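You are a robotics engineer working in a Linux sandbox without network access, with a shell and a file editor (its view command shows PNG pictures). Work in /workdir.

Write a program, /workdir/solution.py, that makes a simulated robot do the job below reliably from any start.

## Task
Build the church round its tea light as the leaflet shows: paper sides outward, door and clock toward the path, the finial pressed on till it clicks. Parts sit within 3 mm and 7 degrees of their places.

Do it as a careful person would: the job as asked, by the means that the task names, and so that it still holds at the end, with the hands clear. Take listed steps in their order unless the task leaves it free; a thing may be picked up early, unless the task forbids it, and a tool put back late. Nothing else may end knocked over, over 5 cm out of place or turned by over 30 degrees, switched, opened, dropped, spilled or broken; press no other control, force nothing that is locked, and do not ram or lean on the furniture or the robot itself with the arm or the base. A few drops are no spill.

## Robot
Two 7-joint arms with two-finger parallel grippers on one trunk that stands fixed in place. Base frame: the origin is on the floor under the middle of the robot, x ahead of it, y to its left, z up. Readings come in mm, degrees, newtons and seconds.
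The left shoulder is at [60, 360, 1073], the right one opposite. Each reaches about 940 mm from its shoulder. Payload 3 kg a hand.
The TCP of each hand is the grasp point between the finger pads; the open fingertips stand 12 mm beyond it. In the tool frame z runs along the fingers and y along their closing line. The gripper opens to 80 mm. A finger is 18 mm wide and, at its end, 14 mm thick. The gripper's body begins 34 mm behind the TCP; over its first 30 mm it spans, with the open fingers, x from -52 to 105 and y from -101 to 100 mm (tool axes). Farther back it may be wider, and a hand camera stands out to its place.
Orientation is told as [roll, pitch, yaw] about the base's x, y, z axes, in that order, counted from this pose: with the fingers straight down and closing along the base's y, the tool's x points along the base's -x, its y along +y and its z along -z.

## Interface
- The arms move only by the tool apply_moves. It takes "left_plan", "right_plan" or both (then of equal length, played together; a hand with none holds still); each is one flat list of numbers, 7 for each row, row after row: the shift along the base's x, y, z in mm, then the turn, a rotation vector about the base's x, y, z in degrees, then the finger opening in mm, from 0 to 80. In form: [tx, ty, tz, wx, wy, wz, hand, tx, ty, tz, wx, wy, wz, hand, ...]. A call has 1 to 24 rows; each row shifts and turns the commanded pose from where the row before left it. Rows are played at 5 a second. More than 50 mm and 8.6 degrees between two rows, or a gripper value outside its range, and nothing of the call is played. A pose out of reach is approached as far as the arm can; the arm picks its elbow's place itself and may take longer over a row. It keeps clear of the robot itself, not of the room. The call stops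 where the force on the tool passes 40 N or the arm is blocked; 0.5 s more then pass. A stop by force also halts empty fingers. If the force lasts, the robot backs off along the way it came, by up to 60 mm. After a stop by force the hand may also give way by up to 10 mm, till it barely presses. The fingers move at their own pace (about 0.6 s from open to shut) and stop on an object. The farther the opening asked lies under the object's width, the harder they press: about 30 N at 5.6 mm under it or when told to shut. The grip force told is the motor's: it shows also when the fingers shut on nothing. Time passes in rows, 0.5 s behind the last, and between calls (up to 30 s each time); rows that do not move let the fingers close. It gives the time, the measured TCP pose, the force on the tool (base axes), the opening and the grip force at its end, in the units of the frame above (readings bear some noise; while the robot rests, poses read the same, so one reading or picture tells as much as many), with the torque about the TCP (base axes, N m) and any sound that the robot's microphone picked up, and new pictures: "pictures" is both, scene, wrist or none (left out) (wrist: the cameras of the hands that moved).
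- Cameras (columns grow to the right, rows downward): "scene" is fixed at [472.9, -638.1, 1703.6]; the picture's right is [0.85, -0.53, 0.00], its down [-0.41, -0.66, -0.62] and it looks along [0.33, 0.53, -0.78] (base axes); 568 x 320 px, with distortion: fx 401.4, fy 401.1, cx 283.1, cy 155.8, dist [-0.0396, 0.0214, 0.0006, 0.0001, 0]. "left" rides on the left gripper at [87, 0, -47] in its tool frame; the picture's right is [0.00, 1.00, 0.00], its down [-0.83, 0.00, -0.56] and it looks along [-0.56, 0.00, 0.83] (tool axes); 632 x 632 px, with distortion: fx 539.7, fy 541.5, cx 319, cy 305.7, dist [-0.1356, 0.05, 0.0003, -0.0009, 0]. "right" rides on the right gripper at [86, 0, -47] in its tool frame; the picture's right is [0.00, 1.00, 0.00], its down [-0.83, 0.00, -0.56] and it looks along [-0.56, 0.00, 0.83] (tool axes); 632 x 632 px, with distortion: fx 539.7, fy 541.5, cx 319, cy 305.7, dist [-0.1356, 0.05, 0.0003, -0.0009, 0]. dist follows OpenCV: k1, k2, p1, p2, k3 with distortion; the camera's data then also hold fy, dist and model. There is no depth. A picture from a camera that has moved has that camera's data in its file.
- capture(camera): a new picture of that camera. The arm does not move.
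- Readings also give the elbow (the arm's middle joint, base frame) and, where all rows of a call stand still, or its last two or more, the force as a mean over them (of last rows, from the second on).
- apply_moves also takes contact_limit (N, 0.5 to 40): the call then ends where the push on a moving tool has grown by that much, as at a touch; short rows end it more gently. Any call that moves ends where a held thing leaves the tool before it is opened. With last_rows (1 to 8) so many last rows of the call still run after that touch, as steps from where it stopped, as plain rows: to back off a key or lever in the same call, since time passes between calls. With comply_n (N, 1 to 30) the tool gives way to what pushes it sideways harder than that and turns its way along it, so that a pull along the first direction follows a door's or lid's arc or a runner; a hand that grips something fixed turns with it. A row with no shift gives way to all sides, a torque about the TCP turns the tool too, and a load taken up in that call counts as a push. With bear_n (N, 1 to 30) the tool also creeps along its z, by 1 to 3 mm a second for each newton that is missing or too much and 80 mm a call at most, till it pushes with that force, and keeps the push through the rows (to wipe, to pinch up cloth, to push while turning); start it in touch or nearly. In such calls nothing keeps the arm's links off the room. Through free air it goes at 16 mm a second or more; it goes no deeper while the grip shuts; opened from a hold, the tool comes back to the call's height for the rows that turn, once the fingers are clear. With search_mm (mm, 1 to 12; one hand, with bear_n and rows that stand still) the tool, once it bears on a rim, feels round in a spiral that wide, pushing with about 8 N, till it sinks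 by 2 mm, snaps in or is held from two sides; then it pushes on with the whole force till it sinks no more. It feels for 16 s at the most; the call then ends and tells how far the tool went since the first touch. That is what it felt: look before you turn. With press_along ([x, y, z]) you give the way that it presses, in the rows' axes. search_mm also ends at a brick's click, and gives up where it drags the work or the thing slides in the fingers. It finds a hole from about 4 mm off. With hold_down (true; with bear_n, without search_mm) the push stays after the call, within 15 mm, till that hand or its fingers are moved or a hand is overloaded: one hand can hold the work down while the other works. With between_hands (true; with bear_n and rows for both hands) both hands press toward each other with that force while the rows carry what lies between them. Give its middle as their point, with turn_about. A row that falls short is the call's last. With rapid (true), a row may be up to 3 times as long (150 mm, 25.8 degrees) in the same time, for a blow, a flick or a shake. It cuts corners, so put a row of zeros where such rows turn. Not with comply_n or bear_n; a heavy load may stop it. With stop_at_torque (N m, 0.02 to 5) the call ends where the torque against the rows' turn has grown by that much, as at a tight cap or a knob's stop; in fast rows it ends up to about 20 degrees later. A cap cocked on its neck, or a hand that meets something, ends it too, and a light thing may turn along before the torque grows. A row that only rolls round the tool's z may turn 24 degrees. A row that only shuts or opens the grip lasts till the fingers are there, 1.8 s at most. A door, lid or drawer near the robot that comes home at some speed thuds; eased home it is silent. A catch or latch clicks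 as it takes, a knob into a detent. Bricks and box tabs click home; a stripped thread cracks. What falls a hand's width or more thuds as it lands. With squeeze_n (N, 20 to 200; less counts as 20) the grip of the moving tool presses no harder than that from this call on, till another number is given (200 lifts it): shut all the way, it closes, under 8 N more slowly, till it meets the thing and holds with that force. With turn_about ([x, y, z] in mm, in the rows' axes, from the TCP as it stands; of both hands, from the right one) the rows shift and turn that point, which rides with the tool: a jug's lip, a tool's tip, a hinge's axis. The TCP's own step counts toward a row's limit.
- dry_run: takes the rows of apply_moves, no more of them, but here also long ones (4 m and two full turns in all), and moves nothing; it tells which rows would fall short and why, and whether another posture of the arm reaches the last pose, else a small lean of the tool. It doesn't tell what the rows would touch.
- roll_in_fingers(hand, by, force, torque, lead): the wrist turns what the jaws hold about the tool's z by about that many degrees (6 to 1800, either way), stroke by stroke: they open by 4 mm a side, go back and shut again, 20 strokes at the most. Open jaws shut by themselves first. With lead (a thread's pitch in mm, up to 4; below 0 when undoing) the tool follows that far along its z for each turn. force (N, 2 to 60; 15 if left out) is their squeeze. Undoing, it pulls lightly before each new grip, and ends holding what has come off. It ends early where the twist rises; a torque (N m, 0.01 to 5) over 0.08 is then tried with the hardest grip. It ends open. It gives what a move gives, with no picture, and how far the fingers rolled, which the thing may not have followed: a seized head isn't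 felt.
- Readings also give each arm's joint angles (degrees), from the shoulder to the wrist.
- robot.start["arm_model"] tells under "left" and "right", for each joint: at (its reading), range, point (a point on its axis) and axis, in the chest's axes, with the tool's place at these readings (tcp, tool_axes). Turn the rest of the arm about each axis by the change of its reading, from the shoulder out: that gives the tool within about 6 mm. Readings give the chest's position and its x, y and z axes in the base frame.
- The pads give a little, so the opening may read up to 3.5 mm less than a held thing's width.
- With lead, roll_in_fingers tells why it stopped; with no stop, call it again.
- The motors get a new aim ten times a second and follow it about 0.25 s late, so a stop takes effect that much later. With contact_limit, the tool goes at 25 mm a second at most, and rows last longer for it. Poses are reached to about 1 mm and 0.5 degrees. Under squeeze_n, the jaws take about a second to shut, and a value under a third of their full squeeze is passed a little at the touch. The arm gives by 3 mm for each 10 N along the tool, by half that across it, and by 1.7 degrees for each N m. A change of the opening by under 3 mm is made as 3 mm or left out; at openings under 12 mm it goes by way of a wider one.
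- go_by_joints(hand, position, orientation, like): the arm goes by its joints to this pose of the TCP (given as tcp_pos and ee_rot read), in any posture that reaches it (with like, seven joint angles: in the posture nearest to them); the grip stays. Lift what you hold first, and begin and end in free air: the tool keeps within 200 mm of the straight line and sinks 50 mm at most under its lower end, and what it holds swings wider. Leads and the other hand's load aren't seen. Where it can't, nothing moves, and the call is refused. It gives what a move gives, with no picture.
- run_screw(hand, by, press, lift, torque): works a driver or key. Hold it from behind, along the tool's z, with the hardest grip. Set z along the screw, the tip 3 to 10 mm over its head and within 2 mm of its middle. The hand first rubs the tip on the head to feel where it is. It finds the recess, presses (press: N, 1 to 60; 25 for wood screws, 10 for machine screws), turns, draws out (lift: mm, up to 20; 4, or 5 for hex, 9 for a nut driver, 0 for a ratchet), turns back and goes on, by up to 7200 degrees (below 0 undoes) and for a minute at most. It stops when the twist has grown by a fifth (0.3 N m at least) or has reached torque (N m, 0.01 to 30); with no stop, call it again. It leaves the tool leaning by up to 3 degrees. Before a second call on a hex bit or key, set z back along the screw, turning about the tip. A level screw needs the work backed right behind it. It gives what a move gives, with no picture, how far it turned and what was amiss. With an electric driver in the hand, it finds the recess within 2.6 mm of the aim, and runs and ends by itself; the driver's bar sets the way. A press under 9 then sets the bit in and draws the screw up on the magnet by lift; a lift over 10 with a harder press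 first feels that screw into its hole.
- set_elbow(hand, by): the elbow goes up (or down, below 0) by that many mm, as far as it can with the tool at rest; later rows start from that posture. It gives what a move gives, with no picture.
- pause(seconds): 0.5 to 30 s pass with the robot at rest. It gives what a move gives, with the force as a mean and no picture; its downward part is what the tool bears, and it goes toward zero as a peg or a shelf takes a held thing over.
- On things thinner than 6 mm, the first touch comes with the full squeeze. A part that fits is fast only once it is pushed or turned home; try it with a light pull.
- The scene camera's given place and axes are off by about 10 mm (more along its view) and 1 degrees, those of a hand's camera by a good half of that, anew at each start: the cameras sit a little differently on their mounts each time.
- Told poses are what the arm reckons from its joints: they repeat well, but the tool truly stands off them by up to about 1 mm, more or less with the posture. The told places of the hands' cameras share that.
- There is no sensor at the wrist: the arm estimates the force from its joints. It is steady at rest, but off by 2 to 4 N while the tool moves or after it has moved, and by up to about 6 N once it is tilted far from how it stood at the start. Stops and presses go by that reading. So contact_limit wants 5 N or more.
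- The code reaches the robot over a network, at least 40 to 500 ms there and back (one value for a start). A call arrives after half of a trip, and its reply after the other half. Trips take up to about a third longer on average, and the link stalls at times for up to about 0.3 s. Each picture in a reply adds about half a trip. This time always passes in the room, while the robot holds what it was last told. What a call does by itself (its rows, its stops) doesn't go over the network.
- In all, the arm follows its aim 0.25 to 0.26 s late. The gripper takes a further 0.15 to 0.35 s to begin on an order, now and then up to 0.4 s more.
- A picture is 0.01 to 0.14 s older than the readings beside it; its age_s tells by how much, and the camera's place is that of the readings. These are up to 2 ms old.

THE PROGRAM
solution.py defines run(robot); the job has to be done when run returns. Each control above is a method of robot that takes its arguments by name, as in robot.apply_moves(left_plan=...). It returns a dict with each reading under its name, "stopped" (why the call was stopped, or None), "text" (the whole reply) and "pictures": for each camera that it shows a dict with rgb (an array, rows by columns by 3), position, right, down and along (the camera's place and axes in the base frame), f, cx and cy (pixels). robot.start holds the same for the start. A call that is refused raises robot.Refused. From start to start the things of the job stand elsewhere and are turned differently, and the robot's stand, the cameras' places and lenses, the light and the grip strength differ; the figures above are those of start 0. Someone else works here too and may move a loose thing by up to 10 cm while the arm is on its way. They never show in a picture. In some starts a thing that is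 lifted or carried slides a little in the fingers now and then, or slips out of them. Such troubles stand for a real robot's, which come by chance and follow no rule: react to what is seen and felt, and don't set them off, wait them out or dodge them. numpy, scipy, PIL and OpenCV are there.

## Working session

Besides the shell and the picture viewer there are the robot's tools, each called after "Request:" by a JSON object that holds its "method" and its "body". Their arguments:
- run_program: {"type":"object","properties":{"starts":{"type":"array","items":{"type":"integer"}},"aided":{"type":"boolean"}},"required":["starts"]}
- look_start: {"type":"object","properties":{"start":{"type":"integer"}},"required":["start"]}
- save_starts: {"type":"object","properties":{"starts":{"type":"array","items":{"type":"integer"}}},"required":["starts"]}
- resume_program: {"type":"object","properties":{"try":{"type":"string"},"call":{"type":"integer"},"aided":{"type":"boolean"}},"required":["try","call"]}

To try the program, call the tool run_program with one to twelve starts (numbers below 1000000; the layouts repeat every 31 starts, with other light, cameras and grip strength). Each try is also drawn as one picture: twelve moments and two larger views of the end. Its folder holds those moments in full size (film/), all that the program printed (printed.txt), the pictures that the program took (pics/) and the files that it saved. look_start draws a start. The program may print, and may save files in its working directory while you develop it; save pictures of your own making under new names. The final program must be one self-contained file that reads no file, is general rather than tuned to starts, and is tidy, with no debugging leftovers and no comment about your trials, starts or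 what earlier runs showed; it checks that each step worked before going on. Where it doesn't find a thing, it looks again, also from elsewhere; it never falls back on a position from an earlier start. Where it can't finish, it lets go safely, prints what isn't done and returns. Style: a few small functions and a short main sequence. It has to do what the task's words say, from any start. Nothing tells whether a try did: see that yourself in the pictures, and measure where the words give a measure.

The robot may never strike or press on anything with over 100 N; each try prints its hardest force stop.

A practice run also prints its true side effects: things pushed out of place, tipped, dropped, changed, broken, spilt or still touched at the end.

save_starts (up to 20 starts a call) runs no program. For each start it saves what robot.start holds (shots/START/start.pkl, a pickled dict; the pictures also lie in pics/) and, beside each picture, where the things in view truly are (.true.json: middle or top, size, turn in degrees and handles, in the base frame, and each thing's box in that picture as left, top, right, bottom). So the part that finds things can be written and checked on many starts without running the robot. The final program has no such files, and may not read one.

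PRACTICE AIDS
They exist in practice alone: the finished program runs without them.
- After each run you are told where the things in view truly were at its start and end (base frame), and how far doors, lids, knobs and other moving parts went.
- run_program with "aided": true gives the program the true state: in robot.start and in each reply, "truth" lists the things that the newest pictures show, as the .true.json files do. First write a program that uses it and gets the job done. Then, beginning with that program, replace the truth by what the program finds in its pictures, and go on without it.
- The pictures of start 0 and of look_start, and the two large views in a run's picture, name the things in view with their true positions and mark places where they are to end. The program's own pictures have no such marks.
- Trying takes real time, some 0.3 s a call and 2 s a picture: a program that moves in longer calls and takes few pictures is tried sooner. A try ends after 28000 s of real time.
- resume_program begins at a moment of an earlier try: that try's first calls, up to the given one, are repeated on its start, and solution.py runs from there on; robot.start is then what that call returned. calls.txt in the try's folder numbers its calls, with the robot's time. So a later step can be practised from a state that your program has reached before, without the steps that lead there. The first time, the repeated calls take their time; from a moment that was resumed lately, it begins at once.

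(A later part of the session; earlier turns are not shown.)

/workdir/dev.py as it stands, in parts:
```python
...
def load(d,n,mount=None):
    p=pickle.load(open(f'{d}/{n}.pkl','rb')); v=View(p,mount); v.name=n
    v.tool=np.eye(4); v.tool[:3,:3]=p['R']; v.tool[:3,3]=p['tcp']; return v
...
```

```bash
cd /workdir && cat src/p7_bench.py
```

```text
# ---------------------------------------------------------------- the things on the table

Grip = collections.namedtuple("Grip", "pose width cost")
UPRIGHT = [np.eye(4)]


def grips(width, height, tilts, yaws=(0,), out=0.0, y=0.0, cost=0.0):
    """Tool poses on a part. The wrist leans away from the camera for a positive tilt, and out shifts it that way."""
    return [Grip(pose((0, y, 0), yaw=yaw) @ pose((np.copysign(out, tilt), 0, height), pitch=tilt) @ DOWN,
                 width, cost + (tilt / 60) ** 2) for yaw in yaws for tilt in tilts]


class Thing:
    """Something on the table. Its pose T is None while it is unknown or in a hand; on is what it rides on.
    A part goes depth deep into its seat, a pose on the base, which is measured on the part named anchor."""

    def __init__(self, name, shape, turns=1, grips=(), seat=None, depth=8, anchor="base", rests=UPRIGHT):
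        self.name, self.shape, self.grips, self.rests = name, shape, grips, rests
        self.seat, self.depth, self.anchor = seat, depth, anchor
        self.turns = np.array([pose(yaw=360 * i / turns) for i in range(turns)])
        self.flat = shape in (WALL, BLUE_GABLE, DOOR_GABLE)
        self.T, self.on, self.last, self.done = None, None, None, False


def kit():
    """The parts in the leaflet's order."""
    two, four, tilts = (0, 180), (0, 90, 180, 270), (0, -15, 15, -30, 30, 45)
    wall = (grips(6, 57, (0, -15, 15), two) + grips(6, 61, (-30, 30), two, 27.5) + grips(6, 60, (-40, 40), two, 24)
            + grips(6, 60, (50,), two, 21))
    gable = grips(6, 98, tilts[:5], two) + grips(6, 92, (-45, -38, 38, 45, 52, 60), two, 10)
    tree = grips(36, 48, (-35, 35), out=3) + grips(36, 44, (-40, 40, -45, 45, 50))
    return [
        Thing("tea light", TEA_LIGHT, 24, grips(38, 21.5, (0,)) + grips(38, 23, tilts[1:]), pose((0, 0, 13))),
        Thing("first window wall", WALL, 1, wall, pose((48, 0, 20), yaw=90), 62),
        Thing("second window wall", WALL, 1, wall, pose((-48, 0, 20), yaw=-90), 62),
        Thing("blue window gable", BLUE_GABLE, 1, gable, pose((0, 52, 20), yaw=180), 62),
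        Thing("red door gable", DOOR_GABLE, 1, gable, pose((0, -52, 20)), 62),
        Thing("roof", ROOF, 1, grips(34, 75, tilts, (90, 270), y=STUB), pose((0, 0, 85)), 12),
        Thing("clock block", CLOCK, 1, grips(34, 19, tilts + (60,), four), pose((0, STUB, 168)), anchor="roof"),
        Thing("belfry", BELFRY, 4, grips(34, 38, tilts + (60,)), pose((0, STUB, 198)), anchor="clock block"),
        Thing("spire", SPIRE, 4, grips(34, 17, (-30, 30, 35, 40, 45), out=9), pose((0, STUB, 238)), anchor="belfry"),
        Thing("finial", FINIAL, 24, grips(19, 18, (-90, -75, -60, -45, -20, 20, 45), out=6.5), pose((0, STUB, 293)),
              anchor="spire", rests=[pose((0, 0, 9), pitch=94) @ pose((0, 0, -15))] + UPRIGHT),
        Thing("first tree", TREE, 24, tree, pose((98, -30, 13))),
        Thing("second tree", TREE, 24, tree, pose((-98, -30, 13)))]


class Bench:
    """The arms, and all that is known of the table. Until the parts are found, all of it counts as clutter."""

    def __init__(self, robot):
        self.arms = [Arm(robot, "right"), Arm(robot, "left")]
        self.parts, self.base, self.holder = kit(), Thing("base", BASE), Thing("wall holder", HOLDER)
        self.things = [self.base, self.holder] + self.parts
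        self.table, self.clutter, self.lookouts, self.places = 1000.0, 125, {}, []

    def named(self, name):
        return next(thing for thing in self.things if thing.name == name)

    def standing(self, *but):
        return [(thing.shape, thing.T) for thing in self.things if thing.T is not None and thing not in but]

    def riders(self, thing):
        return [rider for rider in self.things if rider.on is thing and rider.T is not None]

    def whole(self, thing):
        """A thing's shape with all that rides on it. At first the holder is taken to be full."""
        if thing is self.holder and thing.T is None:
            return HOLDER.bearing([(WALL, pose((0, y, 6))) for y in SLOTS])
        return thing.shape.bearing([(rider.shape, inv(thing.T) @ rider.T) for rider in self.riders(thing)])

    def room(self, *but):
        return Room(self.table + self.clutter, self.standing(*but))

    def shift(self, thing, T):
        """Note a thing's new pose; what rides on it goes along."""
        for rider in self.riders(thing):
            rider.T = T @ inv(thing.T) @ rider.T
        thing.T, thing.last = T, T[:3, 3].copy()


# ---------------------------------------------------------------- moving about and looking

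LOOKOUT = pose((560, 0, 1300), pitch=8) @ DOWN
EYE = np.array([[87.0, 0, -47]])


def swing_over(arm, room, posture):
    """Go up till the hand is clear, swing over, and come down into the posture."""
    above = clearing(arm, room, arm.joints)[0][2, 3] - arm.chain.forward(arm.joints[None])[0][0, 2, 3]
    if above > 1:
        arm.go(raised(arm.tool, above))
    over = clearing(arm, room, posture)[1]
    if not any(all(arm.swing(step) for step in route(arm, room, over, skip)) for skip in range(0, 24, 3)):
        raise Trouble(f"the {arm.name} arm found no way")
    goal = arm.chain.forward(posture[None])[0][0]
    if gap(arm.tool, goal)[0] > 4:
        arm.go(goal)


def park(bench, arm):
    if not arm.parked:
        swing_over(arm, bench.room(), arm.chain.solve((pose((330, arm.side * 520, 1300)) @ DOWN)[None])[0][0])
        arm.parked = True


def travel(bench, arm, posture):
    """Bring one arm into a posture, with the other one out of its way."""
    park(bench, bench.arms[arm is bench.arms[0]])
    arm.parked = False
    swing_over(arm, bench.room(), posture)


def look_along(bench, bearing):
    """The picture from high up along a bearing, in degrees from straight ahead."""
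    if bearing not in bench.lookouts:
        arm = bench.arms[bearing > 0]
        travel(bench, arm, arm.chain.solve((pose(yaw=bearing) @ LOOKOUT)[None])[0][0])
        bench.lookouts[bearing] = arm.look()
    return bench.lookouts[bearing]


def sights(point, distance):
    """Tool poses from which the hand's camera looks at a point."""
    back = pose((0.56 * distance - 87, 0, 47 - 0.83 * distance))
    return np.array([pose(point, 0, tilt, yaw) @ DOWN @ back for tilt in (0, -25, 25) for yaw in range(0, 360, 20)])


def look_at(bench, point, distance, side=UP):
    """A picture of a point, as nearly from the given side as an arm can take it."""
    tools, room, options = sights(point, distance), bench.room(), []
    askew = 1 - unit(spread(tools, EYE)[:, 0] - point) @ unit(side)
    for arm in [arm for arm in bench.arms if arm.load] or [arm for arm in bench.arms if arm.calibrated]:
        cost, postures = rate(arm, room, tools, 80, 0)
        cost += 6 * askew + arm.parked + np.where(room.blocks(arm, postures, 12), np.inf, 0)
        options.append((cost.min(), arm, postures[cost.argmin()]))
    cost, arm, posture = min(options, key=first)
    if cost == np.inf:
        return []
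    travel(bench, arm, posture)
    return [arm.look()]


# ---------------------------------------------------------------- the survey


def find_base(bench):
    for bearing in (-8, -28, -48, -68, 8, 28, 48, 68):
        view = look_along(bench, bearing)
        middle = view.ground([view.centre], 900)[0]
        for level in (0, 30, -30, 60, -60):
            for merit, T in find([view], BASE, UPRIGHT, 1, middle + level * UP, 300, [], 1, rise=15):
                note("base", "base", [view], BASE, T, [], share=merit)
                if merit > 0.6 and view.inside(view.project(T[None, :3, 3]), 130)[0]:
                    bench.base.T, bench.table = T, T[2, 3]
                    return
    raise Trouble("the church's base is nowhere to be seen")


def find_leaflets(bench, views):
    """Note the boards that stand behind the work, leaning away from the robot."""
    centre = bench.base.T[:3, 3]
    bench.things = [thing for thing in bench.things if thing.shape is not LEAFLET]
    for merit, T in find(views, LEAFLET, UPRIGHT, 1, centre, 700, bench.standing(), 5, 1):
        away = unit(T[:2, 3] - centre[:2]) + unit(T[:2, 3])
        if merit > 0.4 and T[:2, 1] @ unit(away) > 0.7:
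            bench.things.append(Thing("leaflet", LEAFLET))
            bench.things[-1].T = T
            note("leaflet", "leaflet", [], LEAFLET, T, [], share=merit, at=T[:2, 3], yaw=heading(T))


def calibrate(bench, arm):
    """Measure how the hand's camera sits on its mount, from pictures of the base from several sides."""
    base, tools = bench.base, sights(bench.base.T[:3, 3] + 40 * UP, 280)
    cost, postures = rate(arm, bench.room(), tools, 80, 0)
    if (cost < 2).sum() < 6:
        return
    chosen = [cost.argmin()]
    for _ in range(3):
        apart = np.min([np.linalg.norm((tools - tools[i])[:, :3, :3] * [1, 0, 3], axis=(1, 2)) for i in chosen], 0)
        chosen.append(np.where(cost < 2, apart - 0.3 * cost, -9).argmax())
    views, seen, pivot = [], [], pose(BASE.middle)
    for i in sorted(chosen, key=lambda i: postures[i, 6]):
        travel(bench, arm, postures[i])
        views.append(arm.look())
        starts = search(views[-1:], BASE, [base.T], pivot, grid((25, 25, 20, 0, 0, 3), (2.5, 2.5, 4, 1, 1, 1.5)), 3)
        T, share = max((fit(views[-1:], BASE, T, pivot, (3, 3, 3, 1, 1, 1), (), (8, 6, 4, 3, 2, 2)) for T in starts),
                       key=lambda pair: pair[1])
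        note("cal", arm.name, views[-1:], BASE, T, [], share=share)
        seen.append(inv(views[-1].camera) @ T)

    def misses(x):
        B = base.T @ twist(np.r_[x[6:9], 0, 0, x[9]])
        rows = [untwist(inv(B) @ view.told @ twist(x[:6]) @ S) * [1, 1, 1, 3, 3, 3] for view, S in zip(views, seen)]
        return np.concatenate(rows + [x[:6] / 30, [x[8] * any(other.calibrated for other in bench.arms)]])

    result = least_squares(misses, np.zeros(10))
    print("mount", arm.name, result.x.round(1), abs(result.fun[:-7]).max().round(2))
    if abs(result.fun[:-7]).max() < 2.5:
        arm.mount[:], arm.calibrated = twist(result.x[:6]), True
        bench.shift(base, base.T @ twist(np.r_[result.x[6:9], 0, 0, result.x[9]]))
        bench.table = base.T[2, 3]


def identify(bench, thing, poses, views):
    """Among poses of a painted part, the one at which its painting shows, or the only one not ruled out."""
    for attempt in range(5):
        scores = [painted(views, thing.shape, T, bench.standing(thing)) for T in poses]
        open_ = [T for T, score in zip(poses, scores) if not 0 <= score < 0.15]
        note("identify", thing.name, [], None, None, [], scores=scores)
        if max(scores) > 0.5 or len(open_) < 2:
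            return open_[0] if len(open_) == 1 else poses[np.argmax(scores)]
        T = sorted(open_, key=lambda T: -T[:2, 1] @ T[:2, 3])[attempt // 2 % len(open_)]
        point = carry(T, thing.shape.marks[-1].middle)
        views = views + look_at(bench, point, 240 + 60 * (attempt % 2), UP / 2 - T[:3, 1])
    raise Trouble(f"the front of the {thing.name} is not to be seen")


def empty_slots(bench, thing):
    slots = [bench.holder.T @ pose((0, y, 6), yaw=yaw) for y in SLOTS for yaw in (0, 180)]
    return [slot for slot in slots if all(gap(T, slot)[0] > 16 for shape, T in bench.standing(thing, bench.holder))]


def seek(bench, thing, views, centre, radius, least):
    """Find a thing in pictures with a least merit, near a point or, for a wall, in the holder."""
    others = bench.standing(thing, *bench.riders(thing))
    if thing.flat:
        slot = identify(bench, thing, empty_slots(bench, thing), views)
        near = best_views(views, carry(slot, thing.shape.middle), others)
        found = [locate(near, thing.shape, [slot], others, (6, 0, 0, 0, 0, 0), (2, 0.3, 0.3, 0.01, 0.01, 0.3))]
    else:
        turns = 4 if thing.shape is CLOCK else len(thing.turns)
        found = find(views, bench.whole(thing), thing.rests, turns, np.r_[centre[:2], bench.table], radius, others, 9)
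    note("seek", thing.name, [], None, None, [], share=found[0][0] if found else 0, rest=[m for m, _ in found[1:2]])
    merit, T = found[0] if found else (0, None)
    if merit < (0.45 if thing.flat or thing is bench.holder else least):
        thing.last = T[:3, 3] if merit > 0.45 else thing.last
        return False
    if thing.shape is CLOCK:
        T = identify(bench, thing, [T @ pose(yaw=yaw) for yaw in (0, 90, 180, 270)], views)
    bench.shift(thing, T)
    thing.on = bench.holder if thing.flat else None
    return True


def hunt(bench, thing):
    """Look for a thing where it was last, then all round the base."""
    round_base = [(330, 0), (-330, 0), (250, 170), (-250, 170), (450, 100), (-450, 100), (250, -70), (-250, -70)]
    points = [carry(bench.base.T, (x, y, 0)) for x, y in round_base]
    if thing.flat or thing.last is not None:
        last = np.r_[(bench.holder if thing.flat else thing).last[:2], bench.table]
        points = [last] * 2 + sorted(points, key=lambda point: np.linalg.norm(point - last))[:0 if thing.flat else 8]
    for i, point in enumerate(points):
        views = look_at(bench, point, 390, UP - (i % 2) * unit(point * [1, 1, 0]))
        if views and (not thing.flat or seek(bench, bench.holder, views, point, 150, 0.5)):
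            if seek(bench, thing, views, point, 260, 0.55):
                return
    raise Trouble(f"the {thing.name} is nowhere to be seen")


def survey(bench):
    """Find the base, measure both cameras on it, and find all the rest."""
    for arm in bench.arms:
        arm.go(raised(arm.tool, LOOKOUT[2, 3] - arm.tool[2, 3]), 30)
    find_base(bench)
    bearing = np.degrees(np.arctan2(bench.base.T[1, 3], bench.base.T[0, 3]))
    views = [look_along(bench, side * b) for side in (-1, 1) for b in range(8, 90, 20) if abs(side * b - bearing) < 38]
    find_leaflets(bench, views)
    for arm in bench.arms[::-1]:
        calibrate(bench, arm)
    if not any(arm.calibrated for arm in bench.arms):
        raise Trouble("no camera could be measured")
    find_leaflets(bench, views)
    order = [HOLDER, WALL, DOOR_GABLE, BLUE_GABLE, ROOF, SPIRE, BELFRY, TEA_LIGHT, FINIAL, CLOCK, TREE]
    for thing in sorted([bench.holder] + bench.parts, key=lambda thing: order.index(thing.shape)):
        if not seek(bench, thing, views, bench.base.T[:3, 3], 540, 0.65):
            hunt(bench, thing)
    bench.clutter, bench.places = 0, [part.T[:3, 3] for part in bench.parts]
```

```bash
cd /workdir && cat src/p8_carry.py src/p9_main.py x_log.py build.py lg.sh nv.py
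```

```text
# ---------------------------------------------------------------- carrying

Carry = collections.namedtuple("Carry", "cost arm hold width pick_posture put_posture start end seated")
PICK_RISE = 65


def spare_room(thing):
    """How far each open finger keeps from a part."""
    return 5 if thing.flat else 8


def best_carry(bench, room, thing, start, end, seated):
    """The easiest way to take a part from one pose to another in one grip."""
    best = Carry(np.inf, *[None] * 8)
    for arm in (arm for arm in bench.arms if arm.calibrated):
        picks, pick_tools, pick_postures = grasp_options(arm, room, thing, start, spare_room(thing), PICK_RISE)
        if picks.min() < best.cost:
            puts, put_tools, put_postures = grasp_options(arm, room, thing, end, 3.5, rise_over(thing, seated))
            cost = picks + puts + [grip.cost for grip in thing.grips]
            i = cost.argmin()
            hold = inv(thing.grips[i].pose)
            best = min(best, Carry(cost[i], arm, hold, thing.grips[i].width, pick_postures[i], put_postures[i],
                                   pick_tools[i] @ hold, put_tools[i] @ hold, seated), key=first)
    return best


def depth_of(thing, seated):
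    return thing.depth if seated else 12 * thing.flat


def rise_over(thing, seated):
    return depth_of(thing, seated) + 15


def stands(bench, room, thing):
    """Free places where a part can be stood: for a wall in the holder, else where the kit lay."""
    if thing.flat:
        return empty_slots(bench, thing)
    places = [(a + b) / 2 for a in bench.places for b in bench.places if np.linalg.norm(a - b) < 200]
    places = {tuple(np.rint(place[:2] / 35)): np.r_[place[:2], bench.table] for place in places}.values()
    yaws = [0] if len(thing.turns) > 4 else range(0, 360 // len(thing.turns), 45)
    poses = np.array([pose(place, yaw=yaw) for place in places for yaw in yaws])
    return list(poses[~room.hits(spread(raised(poses, 11), skins(thing.shape.solids, 8)), 14)])


def plan_carry(bench, thing):
    """A carry to the part's seat or, where no one grip serves both ends, to a stand on the way."""
    room, seat = bench.room(thing), bench.base.T @ thing.seat
    best = best_carry(bench, room, thing, thing.T, seat, True)
    if best.cost < np.inf:
        return best
    least, options = np.inf, sorted(stands(bench, room, thing), key=lambda T: gap(T, thing.T)[0] + gap(T, seat)[0])
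    for tried, stand in enumerate(options):
        onward = best_carry(bench, room, thing, stand, seat, True).cost
        if onward < least:
            carry_ = best_carry(bench, room, thing, thing.T, stand, False)
            least, best = min((least, best), (carry_.cost + onward, carry_), key=first)
        if least < 2 + tried / 2:
            break
    if best.cost == np.inf:
        raise Trouble("it is out of reach")
    return best


def refit(bench, thing, views, span):
    """Measure a thing anew by its edges, within span of where it was; False if it is not there."""
    shape, pivot, others = thing.shape, level_pivot(thing.shape, thing.T), bench.standing(thing)
    turn = 0 if len(thing.turns) > 4 and lean(thing.T) < 20 else min(2 * span, 40 * span / np.ptp(shape.corners))
    starts = search(views, shape, [thing.T], pivot, grid((span, span, 0, 0, 0, turn), (1, 1, 1, 1, 1, 2)), 2, others)
    T, share = max((fit(views, shape, T, pivot, (3, 3, 0.3, 0.01, 0.01, 3), others) for T in [thing.T] + starts),
                   key=lambda pair: pair[1])
    paint = likeness(views, shape, T, others)[0]
    note("refit", thing.name, views, shape, T, others, share=share, paint=paint, step=gap(thing.T, T))
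    if share < 0.3:
        return False
    bench.shift(thing, T)
    return True


def seated_hold(tool, T, hold):
    """How a part that stood at T sits in the fingers once they have squared it between them."""
    return twist(untwist(inv(tool) @ T @ inv(hold)) * [1, 0, 1, 0, 1, 0]) @ hold


def pick(bench, thing, plan):
    arm, turn = plan.arm, inv(thing.T) @ plan.start
    if thing.shape is TREE:
        foot = thing.T[:3, 3]
        if not refit(bench, thing, look_at(bench, foot + 25 * UP, 210, UP - unit(foot * [1, 1, 0])), 6):
            raise Lost(thing, "it is not where it was")
    arm.set_grip(plan.width + 2 * spare_room(thing))
    travel(bench, arm, plan.pick_posture)
    view, before = arm.look(), thing.T
    keep("pick", arm, thing, bench)
    if not refit(bench, thing, [view], 10):
        raise Lost(thing, "it is not where it was")
    if thing.shape is TREE:
        thing.T = before
    tool = thing.T @ turn @ inv(plan.hold)
    arm.go(raised(tool, 45))
    for height in (6, 0):
        if not arm.move(raised(tool, height), 5, contact_limit=8):
            raise Lost(thing, "the fingers met something")
    arm.set_grip(0)
    print("  grip", arm.opening, untwist(inv(tool) @ arm.tool).round(1))
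    if not -4 < arm.opening - plan.width < 2:
        raise Lost(thing, "the fingers did not close on it")
    arm.load, arm.hold = thing, seated_hold(arm.tool, thing.T @ turn, plan.hold)
    thing.T, thing.on = None, None
    held(arm, "gripped", None, bench)
    arm.go(raised(tool, PICK_RISE), 10)


def lower(arm, tool, depth):
    """Bring the load straight down, depth deep into its place; gives how far short it came to rest."""
    for height in (9, 5, 3):
        arm.go(raised(tool, depth + height), 5)
    arm.move(raised(tool, -2), 3, contact_limit=6)
    for _ in range(4):
        short = arm.tool[2, 3] - tool[2, 3]
        print("  down", (arm.tool[:3, 3] - tool[:3, 3]).round(1), arm.force[2], bool(arm.reply["stopped"]))
        if short < 2:
            break
        arm.move(raised(arm.tool, -short - 2), 2, contact_limit=8)
    return arm.tool[2, 3] - tool[2, 3]


def press(arm, tool):
    """Push down by small steps till there is a click, the push is hard, or the tool is well past its pose."""
    clicks = arm.clicks
    while arm.clicks == clicks and abs(arm.force[2]) < 30 and arm.tool[2, 3] > tool[2, 3] - 4:
        arm.move(raised(arm.tool, -1.5), 1)
        print("  press", (arm.tool[2, 3] - tool[2, 3]).round(1), arm.force[2], arm.reply.get("heard"))
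    arm.move(raised(arm.tool, abs(arm.force[2]) / 6), 2)
    return arm.clicks > clicks


def put(bench, thing, plan):
    arm = plan.arm
    anchor = bench.named(thing.anchor) if plan.seated else bench.holder if thing.flat else None
    travel(bench, arm, plan.put_posture)
    view, end = arm.look(), plan.end
    held(arm, "hover", view, bench)
    if anchor:
        end = inv(anchor.T) @ end
        if not refit(bench, anchor, [view], 4):
            raise Trouble("the church is not where it was")
        end = anchor.T @ end
    tool = end @ inv(arm.hold)
    lower(arm, tool, depth_of(thing, plan.seated))
    if thing.shape is FINIAL and plan.seated:
        press(arm, tool)
    bench.shift(thing, end)
    thing.on, thing.done, arm.load = bench.base if plan.seated else anchor, plan.seated, None
    arm.set_grip(arm.opening + 9)
    arm.go(raised(arm.tool, 45), 10)
    view = arm.look()
    keep("placed", arm, thing, bench)
    others = bench.standing(thing)
    T, share = fit([view], thing.shape, end, level_pivot(thing.shape, end), (2, 2, 2, 0.5, 0.5, 2), others)
    note("placed", thing.name, [view], thing.shape, T, others, share=share, step=gap(end, T))
# ---------------------------------------------------------------- the job


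def recover(bench):
    """After a mishap, bring the empty hands up, open."""
    for arm in bench.arms:
        if arm.load and arm.opening < 1.5:
            arm.load.last, arm.load = arm.tool[:3, 3].copy(), None
        if arm.load:
            raise Trouble("cannot go on")
        if not arm.parked:
            arm.set_grip(max(arm.grip, arm.opening + 10))
            arm.move(raised(arm.tool, 60), 10)


def install(bench, thing):
    """Bring a part to its seat, trying again after a mishap."""
    for _ in range(6):
        try:
            if thing.T is None:
                hunt(bench, thing)
            plan = plan_carry(bench, thing)
            print(thing.name, plan.arm.name[0], round(plan.cost, 1), "tilt", round(180 - lean(plan.hold)), "" if plan.seated else "VIA")
            pick(bench, thing, plan)
            put(bench, thing, plan)
            if thing.done:
                return
        except Trouble as trouble:
            print(f"TROUBLE {thing.name}: {trouble}")
            recover(bench)
    raise Trouble(f"the {thing.name} would not go in")


def run(robot):
    bench = Bench(robot)
    try:
        survey(bench)
        for part in bench.parts:
            install(bench, part)
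    except Trouble as trouble:
        print(f"Not done: {', '.join(part.name for part in bench.parts if not part.done)} ({trouble}).")
    for arm in bench.arms:
        if not arm.load:
            park(bench, arm)
import sys,pickle,time,traceback
sys.stdout=open('log.txt','w',buffering=1)
np.set_printoptions(precision=2,suppress=True,linewidth=200)
NOTES=[];KEPT=[];LASTT={};HELD=[None]
def keep(when,arm,thing,bench):
    KEPT.append(dict(when=when,name=thing.name,pic=arm.reply['pictures'][arm.name],tool=arm.tool,hold=arm.hold,mount=arm.mount.copy(),opening=arm.opening,truth=arm.reply.get('truth'),
        things=[(t.name,None if t.T is None else t.T.copy()) for t in bench.things]))
class Logged:
    def __init__(s,r): s.r=r;s.start=r.start;s.Refused=r.Refused;s.f=open('moves.txt','w',buffering=1);s.n=0;s.seen={}
    def __getattr__(s,k):
        def call(**a):
            r=getattr(s.r,k)(**a);s.n+=1;h=a.get('hand') or a.get('camera') or ('left' if 'left_plan' in a else 'right')
            print(s.n,k[:5],h,r.get('t'),r.get(h+'_tcp_pos'),r.get(h+'_joint angles'),np.round(a.get('like',[]),0),r.get(h+'_opening'),r.get(h+'_contact_force'),r.get('heard',''),(r['stopped'] or '')[:90],file=s.f)
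            if r.get('heard') not in(None,'snap'): print('  HEARD',r['heard'],'call',s.n)
            if r.get('pictures') and r.get('truth'): print('   truth',[(t['name'],t['centre'],t['yaw'],t['tilt']) for t in r['truth'] if 'size' in t and 'tilt' in t],file=s.f)
            return r
        return call
def held(arm,when,view,bench):
    view=view or arm.look();keep(when,arm,arm.load,bench);T=arm.tool@arm.hold;sh=arm.load.shape;m=carry(T,sh.middle)
    c=[t for t in arm.reply.get('truth',[]) if 'size' in t and abs(t['size'][2]-np.ptp(sh.corners[:,2]))<1.5]
    if c:
        t=min(c,key=lambda t:np.linalg.norm(t['centre']-m))
        if abs(t['centre']-m).max()>2.2 or abs(t['tilt']-lean(T))>1.6: print('    SLID',when,len(NOTES),np.round(t['centre']-m,1),'tilt',t['tilt'],round(lean(T)),'t',round(arm.reply['t']))
    note('hold',arm.load.name,[view],sh,T,[])
def note(kind,name,views,shape,T,others,**k):
    if k and (kind in('refit','placed') or k.get('share',1)<.6 and kind!='base'): print('  ',len(NOTES),kind[:5],*[np.round(b,2) for a,b in k.items()],name if kind=='seek' else '')
    for v in views:
        px=v.edges(shape,T,others)[1]
        im=cv2.resize(np.ascontiguousarray(v.rgb[:,:,::-1]),None,fx=1.5,fy=1.5,interpolation=cv2.INTER_CUBIC)
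        for p in px: cv2.circle(im,tuple(np.round(((p+.5)*1.5-.5)*16).astype(int)),14,(255,0,255),-1,cv2.LINE_AA,4)
        cv2.imwrite(f'n{len(NOTES):03d}_{kind}_{name.replace(" ","_")}.jpg',im[::-1,::-1]);NOTES.append(0)
plain_run=run
def run(robot):
    t0=time.process_time()
    try: plain_run(Logged(robot))
    except Exception: print('CRASH',traceback.format_exc()[-700:])
    print('cpu',round(time.process_time()-t0))
    pickle.dump(KEPT,open('kept.pkl','wb'))
import sys,glob
parts=sorted(glob.glob('/workdir/src/p*.py'))
lim=sys.argv[2] if len(sys.argv)>2 else '9'
txt='\n\n'.join(open(f).read().rstrip('\n')+'\n' for f in parts if f.split('/')[-1][1]<=lim)
if len(sys.argv)>1 and sys.argv[1]!='-': txt+='\n\n'+open(sys.argv[1]).read()
open('/workdir/solution.py','w').write(txt)
compile(txt,'solution.py','exec');print(len(txt.split('\n')),'lines')
for d in "$@"; do echo "== $d"; sed 's/  */ /g; s/\[ /[/g; s/ \]/]/g' runs/$d/log.txt | cut -c1-200 | awk '/^ /{printf "%s |",$0;next}{printf "\n%s |",$0}'; echo; done
import sys,glob,cv2,numpy as np
d=sys.argv[1];size=int(sys.argv[2]);ims=[]
for n in sys.argv[3:]:
    f=sorted(glob.glob(f'runs/{d}/n{int(n):02d}_*')+glob.glob(f'runs/{d}/n{int(n):03d}_*'))[0];im=cv2.resize(cv2.imread(f),(size,size),interpolation=cv2.INTER_AREA)
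    cv2.putText(im,f.split('/')[-1][:-4],(5,size-8),0,.6,(0,255,255),2);ims.append(im)
c=2 if len(ims) in(2,4) else min(3,len(ims))
while len(ims)%c: ims.append(ims[0]*0)
cv2.imwrite('my/a.png',np.vstack([np.hstack(ims[i:i+c]) for i in range(0,len(ims),c)]))
```

```bash
cd /workdir && git add src *.py *.sh >/dev/null 2>&1; git -c user.name=me -c user.email=me@x commit -qm "first own-vision pipeline" ; ls runs/016_start62 | head -80 | tr '\n' ' '; python3 nv.py 016_start62 500 18 21 22 23; grep -v truth runs/016_start62/moves.txt | sed -n 95,125p | cut -c1-220
```

```text
calls.txt film film.png kept.pkl log.txt moves.txt n000_base_base.jpg n001_cal_left.jpg n002_cal_left.jpg n003_cal_left.jpg n004_cal_left.jpg n005_cal_right.jpg n006_cal_right.jpg n007_cal_right.jpg n008_cal_right.jpg n009_refit_tea_light.jpg n010_hold_tea_light.jpg n011_hold_tea_light.jpg n012_refit_base.jpg n013_placed_tea_light.jpg n014_refit_first_window_wall.jpg n015_hold_first_window_wall.jpg n016_hold_first_window_wall.jpg n017_refit_base.jpg n018_placed_first_window_wall.jpg n019_refit_second_window_wall.jpg n020_hold_second_window_wall.jpg n021_hold_second_window_wall.jpg n022_refit_base.jpg n023_placed_second_window_wall.jpg n024_refit_blue_window_gable.jpg n025_hold_blue_window_gable.jpg n026_hold_blue_window_gable.jpg n027_refit_base.jpg n028_placed_blue_window_gable.jpg n029_refit_red_door_gable.jpg n030_hold_red_door_gable.jpg n031_hold_red_door_gable.jpg n032_refit_base.jpg n033_placed_red_door_gable.jpg n034_refit_roof.jpg n035_refit_roof.jpg n036_hold_roof.jpg n037_hold_roof.jpg n038_refit_base.jpg n039_placed_roof.jpg n040_refit_clock_block.jpg n041_hold_clock_block.jpg n042_hold_clock_block.jpg n043_refit_roof.jpg pics printed.txt solution.py 95 go_by left 214.6 [330.9, 520.4, 1299.3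] [-31.1, -40.2, 0.2, 121.7, 0.3, 98.4, -30.8] [-31. -40.   0. 122.   0.  99. -31.] 14.6 [0.1, -0.2, 2.8]  
96 go_by right 217.7 [633.6, -259.4, 1225.5] [6.2, -5.1, 1.6, 105.9, 8.3, 65.5, -30.5] [  7.  -5.   1. 106.   8.  65. -30.] 16.5 [1.9, -0.6, 0.6]  
97 go_by right 219.5 [588.6, 208.0, 1040.7] [44.3, 29.8, 2.3, 90.8, 15.3, 31.9, -29.4] [ 45.  30.   1.  91.  16.  32. -30.] 16.5 [1.5, -1.6, 0.2]  
98 go_by right 221.0 [588.3, 208.9, 1041.2] [44.3, 29.9, 2.4, 90.6, 15.3, 31.9, -29.3] [ 45.  30.   1.  91.  16.  32. -30.] 16.5 [0.3, -1.8, -0.2]  
99 apply right 222.0 [588.2, 208.9, 1041.2] [44.3, 29.9, 2.5, 90.6, 15.3, 31.8, -29.4] [] 16.5 [0.2, -1.8, -0.3]  
100 apply right 223.3 [584.2, 206.5, 1020.5] [44.0, 30.4, 3.1, 92.9, 15.8, 29.0, -30.1] [] 16.5 [2.8, 0.4, 1.3]  
101 apply right 225.6 [584.5, 206.8, 980.9] [43.3, 33.5, 4.1, 94.0, 16.6, 24.8, -31.5] [] 16.5 [0.5, -0.1, 1.4]  
102 apply right 226.5 [584.2, 206.7, 974.8] [43.2, 34.0, 4.3, 94.2, 16.6, 24.3, -31.7] [] 16.5 [1.0, -0.4, 3.0]  
103 apply right 227.7 [584.4, 206.6, 975.0] [42.9, 34.0, 4.6, 94.1, 16.7, 24.4, -32.3] [] 5.4 [1.7, 0.1, 2.3]  
104 apply right 228.7 [584.4, 206.6, 975.0] [43.0, 34.0, 4.6, 94.1, 16.7, 24.4, -32.3] [] 5.4 [1.7, 0.1, 2.4]  
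105 apply right 230.7 [584.1, 207.0, 1040.4] [43.3, 29.2, 3.7, 91.9, 14.8, 31.4, -29.5] [] 5.4 [1.6, -1.5, -1.9]  
106 go_by right 232.7 [536.3, 155.8, 1059.4] [41.8, 16.0, 5.2, 109.0, 17.2, 27.6, -31.7] [ 43.  16.   4. 109.  18.  28. -32.] 5.4 [3.8, 1.2, -1.2]  
107 go_by right 235.4 [625.5, 17.3, 1116.5] [39.9, 10.3, -3.7, 106.6, -25.6, 41.2, 52.5] [ 38.  10.  -2. 107. -26.  41.  53.] 5.4 [0.7, -0.1, -0.6]  
108 go_by right 236.3 [625.5, 18.0, 1067.3] [39.8, 13.1, -4.3, 110.0, -28.5, 35.4, 56.1] [ 38.  13.  -2. 110. -29.  36.  57.] 5.4 [1.9, -1.1, 0.3]  
109 apply right 237.3 [625.6, 17.7, 1067.2] [39.8, 13.1, -4.2, 110.0, -28.5, 35.4, 56.0] [] 5.4 [2.0, -1.3, 0.4]  
110 apply right 238.7 [624.0, 16.8, 1060.8] [39.9, 13.2, -4.4, 110.7, -29.0, 34.6, 56.6] [] 5.4 [2.3, -1.2, 0.3]  
111 apply right 239.5 [623.8, 17.0, 1057.1] [39.9, 13.5, -4.4, 110.9, -29.2, 34.2, 57.0] [] 5.4 [2.4, -1.7, 1.8]  
112 apply right 240.3 [623.8, 17.0, 1054.5] [39.9, 13.6, -4.5, 111.0, -29.4, 34.0, 57.1] [] 5.4 [2.4, -2.1, 0.2]  
113 apply right 241.7 [623.5, 16.9, 1048.4] [39.9, 14.0, -4.6, 111.4, -29.8, 33.3, 57.7] [] 5.4 [0.5, -0.7, 2.1]  stopped in row 4 (right hand): the force on the tool changed by as much as was asked; the 
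114 apply right 243.1 [623.4, 17.4, 1048.0] [40.0, 14.1, -4.6, 111.3, -30.0, 33.4, 57.9] [] 5.4 [-0.4, -0.4, 2.7]  stopped in row 4 (right hand): the force on the tool changed by as much as was asked; the 
115 apply right 244.6 [623.4, 17.7, 1047.7] [40.3, 14.2, -4.8, 111.4, -31.0, 33.1, 58.8] [] 5.4 [-2.3, -1.0, 1.7]  stopped in row 4 (right hand): the force on the tool changed by as much as was asked; the 
116 apply right 246.0 [623.4, 17.9, 1047.6] [40.2, 14.2, -4.7, 111.3, -30.8, 33.2, 58.6] [] 5.4 [-1.9, -0.8, 0.6]  stopped in row 4 (right hand): the force on the tool changed by as much as was asked; the 
117 apply right 247.5 [623.2, 17.8, 1047.2] [40.2, 14.2, -4.7, 111.4, -30.8, 33.1, 58.7] [] 5.4 [-3.1, -1.3, 0.3]  stopped in row 4 (right hand): the force on the tool changed by as much as was asked; the 
118 apply right 248.9 [623.8, 17.5, 1046.7] [39.9, 14.3, -4.5, 111.3, -29.9, 33.3, 58.0] [] 14.6 [2.0, -0.2, 1.7]  
119 apply right 250.6 [624.8, 17.2, 1091.6] [39.5, 11.5, -3.5, 108.6, -27.1, 38.5, 54.5] [] 14.6 [1.5, -1.1, -1.4]  
120 apply right 251.5 [624.6, 17.5, 1091.4] [39.5, 11.5, -3.5, 108.6, -27.2, 38.5, 54.5] [] 14.6 [1.5, -1.2, -1.5]  
121 apply left 253.4 [329.6, 519.5, 1299.7] [-31.1, -40.5, 0.2, 121.8, 0.3, 98.5, -30.8] [] 14.6 [1.5, 0.0, 1.7]  
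122 go_by right 255.7 [581.3, -374.9, 1225.9] [4.4, -14.5, -1.9, 115.3, -13.2, 68.2, 11.8] [  4. -14.  -2. 115. -14.  69.  12.] 14.6 [0.6, -0.5, -0.7]  
123 go_by right 257.6 [329.9, -520.0, 1300.1] [-30.9, -40.4, 0.1, 121.7, 0.2, 98.5, -30.7] [-31. -40.   0. 122.   0.  99. -31.] 14.6 [1.6, -0.2, 0.0]  
124 go_by left 260.1 [567.8, 427.8, 1238.9] [-7.6, -8.6, 0.0, 103.7, 0.0, 84.8, 24.7] [ -8.  -9.  -0. 104.   0.  85.  25.] 14.6 [0.2, 0.7, 1.4]  
125 go_by left 262.4 [713.6, 178.5, 1077.3] [14.3, 23.3, 1.5, 85.6, -0.7, 71.3, 80.5] [16. 23. -0. 86.  0. 71. 80.] 14.6 [0.8, 1.7, 0.8]  bash: git: command not found
```

View /workdir/my/a.png

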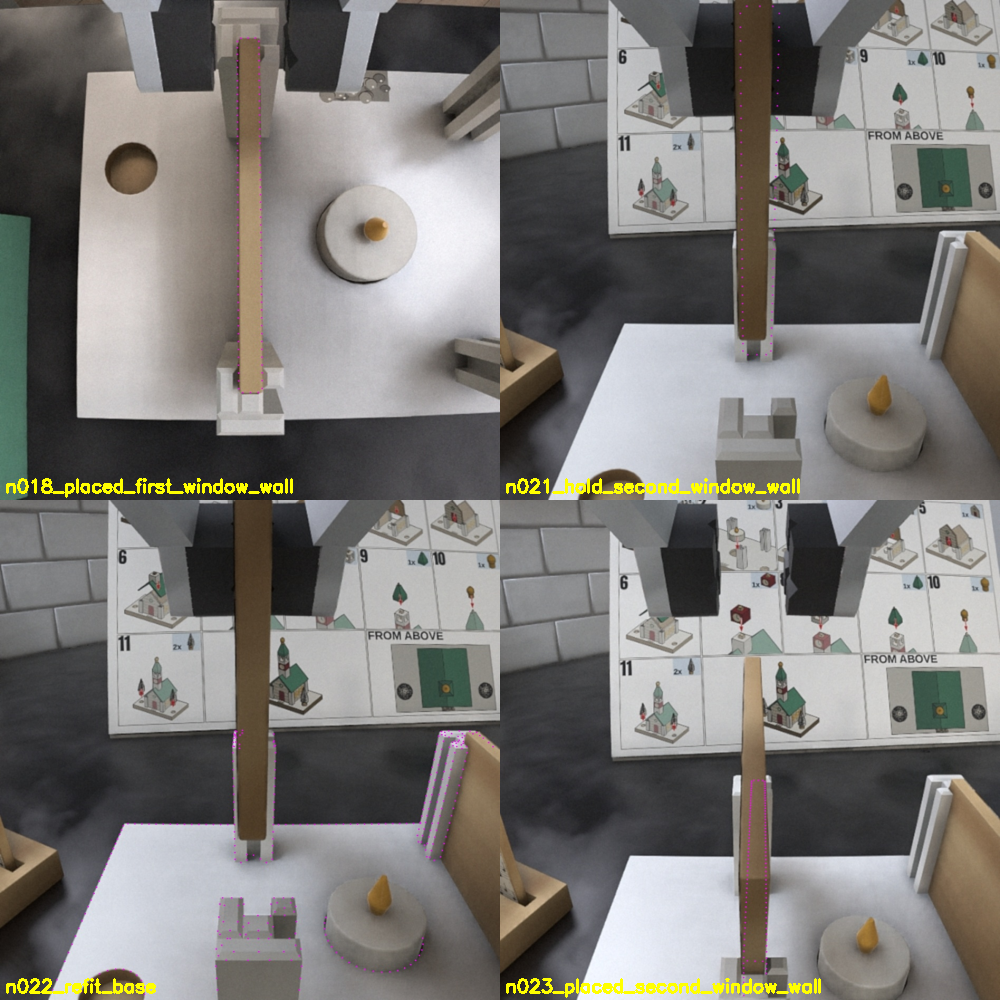

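```bash
cd /workdir && which git; cat > kp.py <<'EOF'
import pickle,sys,numpy as np
np.set_printoptions(precision=2,suppress=True,linewidth=200)
K=pickle.load(open(f'runs/{sys.argv[1]}/kept.pkl','rb'))
for i,k in enumerate(K):
    if len(sys.argv)>2 and sys.argv[2] not in k['name']: continue
    print(i,k['when'],k['name'],k['tool'][:3,3])
    if k['hold'] is not None: print('   held est',(k['tool']@k['hold'])[:3,3])
    for n,T in k['things']:
        if T is not None and n in('base',k['name'],'wall holder'): print('   est',n,T[:3,3],np.degrees(np.arctan2(T[1,0],T[0,0])).round(2))
    for t in k['truth'] or []:
        if 'size' in t and any(w in t['name'] for w in sys.argv[3:]): print('   true',t['name'],t['centre'],t.get('yaw'),t.get('tilt'))
EOF
python3 kp.py 016_start62 "second window" wall base
```

```text
8 pick second window wall [ 588.2  208.9 1041.2]
   held est [ 592.5   218.01 1022.75]
   est base [652.74 -31.05 908.65] -90.22
   est wall holder [658.19 204.98 908.96] 64.81
   est second window wall [600.14 233.53 914.52] -115.38
   true church base [652.0, -32.0, 951.0] -90.0 0
   true window wall [598.0, 233.0, 949.0] -115.0 0
   true window wall [652.0, -79.0, 963.0] 0.0 0
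   true wall holder [655.0, 206.0, 919.0] -115.0 0
9 gripped second window wall [584.4 206.6 975. ]
   held est [596.03 231.86 914.57]
   est base [652.74 -31.05 908.65] -90.22
   est wall holder [658.19 204.98 908.96] 64.81
   true church base [652.0, -32.0, 951.0] -90.0 0
   true window wall [597.0, 234.0, 949.0] -115.0 0
   true window wall [652.0, -79.0, 963.0] 0.0 0
   true wall holder [655.0, 206.0, 919.0] -115.0 0
10 hover second window wall [ 625.6   17.7 1067.2]
   held est [ 653.41   17.75 1006.77]
   est base [652.74 -31.05 908.65] -90.22
   est wall holder [658.19 204.98 908.96] 64.81
   true church base [652.0, -32.0, 951.0] -90.0 0
   true window wall [655.0, 18.0, 1041.0] -180.0 0
   true window wall [652.0, -79.0, 963.0] 0.0 0
   true wall holder [655.0, 206.0, 919.0] -115.0 0
11 placed second window wall [ 624.6   17.5 1091.4]
   held est [ 652.3    17.38 1030.92]
   est base [651.89 -30.77 909.57] -90.12
   est wall holder [658.19 204.98 908.96] 64.81
   est second window wall [651.99  17.23 929.56] 179.88
   true church base [652.0, -31.0, 951.0] -90.0 0
   true window wall [648.0, 17.0, 1012.0] 180.0 13
   true window wall [653.0, -79.0, 963.0] 0.0 0
   true wall holder [655.0, 206.0, 919.0] -115.0 0which: no git in (/usr/local/sbin:/usr/local/bin:/usr/sbin:/usr/bin:/sbin:/bin)
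```

```bash
cd /workdir && mkdir -p bak && cp -r src bak/src_016; python3 nv.py 016_start62 500 14 19 24 29; grep -v truth runs/016_start63/moves.txt | sed -n 48,58p | cut -c1-260
```

```text
48 apply right 141.7 [572.6, -211.3, 997.2] [8.9, 2.7, 7.4, 126.9, -0.5, 50.5, 76.0] [] 54.0 [0.6, -1.8, 1.4]  
49 apply right 143.4 [573.3, -212.1, 977.6] [8.9, 4.5, 7.3, 127.8, -0.8, 47.9, 77.1] [] 54.0 [1.0, 0.6, 0.1]  
50 apply right 145.9 [573.8, -211.5, 937.7] [9.0, 8.5, 7.1, 129.3, -1.6, 42.4, 77.7] [] 54.0 [0.0, 0.6, 0.8]  
51 apply right 147.2 [573.7, -211.5, 931.9] [9.1, 9.1, 7.1, 129.5, -1.7, 41.6, 77.8] [] 54.0 [0.2, 0.5, 1.3]  
52 apply right 149.2 [573.6, -211.6, 932.0] [9.1, 9.1, 7.1, 129.5, -1.7, 41.6, 77.8] [] 36.6 [0.3, 0.5, 1.2]  
53 apply right 150.5 [573.6, -211.6, 932.0] [9.1, 9.1, 7.1, 129.5, -1.7, 41.6, 77.8] [] 36.6 [0.3, 0.5, 1.2]  
54 apply right 153.0 [573.4, -212.1, 996.3] [8.9, 2.8, 7.2, 126.7, -0.5, 50.6, 76.9] [] 36.6 [-0.1, -0.6, -1.7]  
55 go_by right 158.2 [638.8, -88.4, 1054.0] [23.4, 16.6, 1.8, 99.0, 0.1, 64.4, -81.0] [  29.   22.   -0.   87.    0.   70. -151.] 0.0 [1.1, -0.5, 0.0] thud stopped (right hand): the held thing left the tool; the commanded pose is now the measured
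56 apply right 159.5 [639.0, -89.2, 1054.2] [23.3, 16.6, 1.8, 99.0, 0.1, 64.5, -80.9] [] 9.9 [1.4, -0.6, 0.1]  
57 apply right 161.8 [638.6, -90.4, 1113.9] [23.0, 14.6, 2.1, 92.9, 0.1, 72.5, -81.0] [] 9.9 [1.4, 0.2, -0.8]  
58 go_by right 165.8 [641.0, -88.0, 1215.9] [18.0, -0.1, 7.6, 105.6, -3.0, 49.4, -173.4] [  26.   -0.   -0.  105.   -3.   50. -173.] 9.9 [0.9, 0.6, -1.7]  
```

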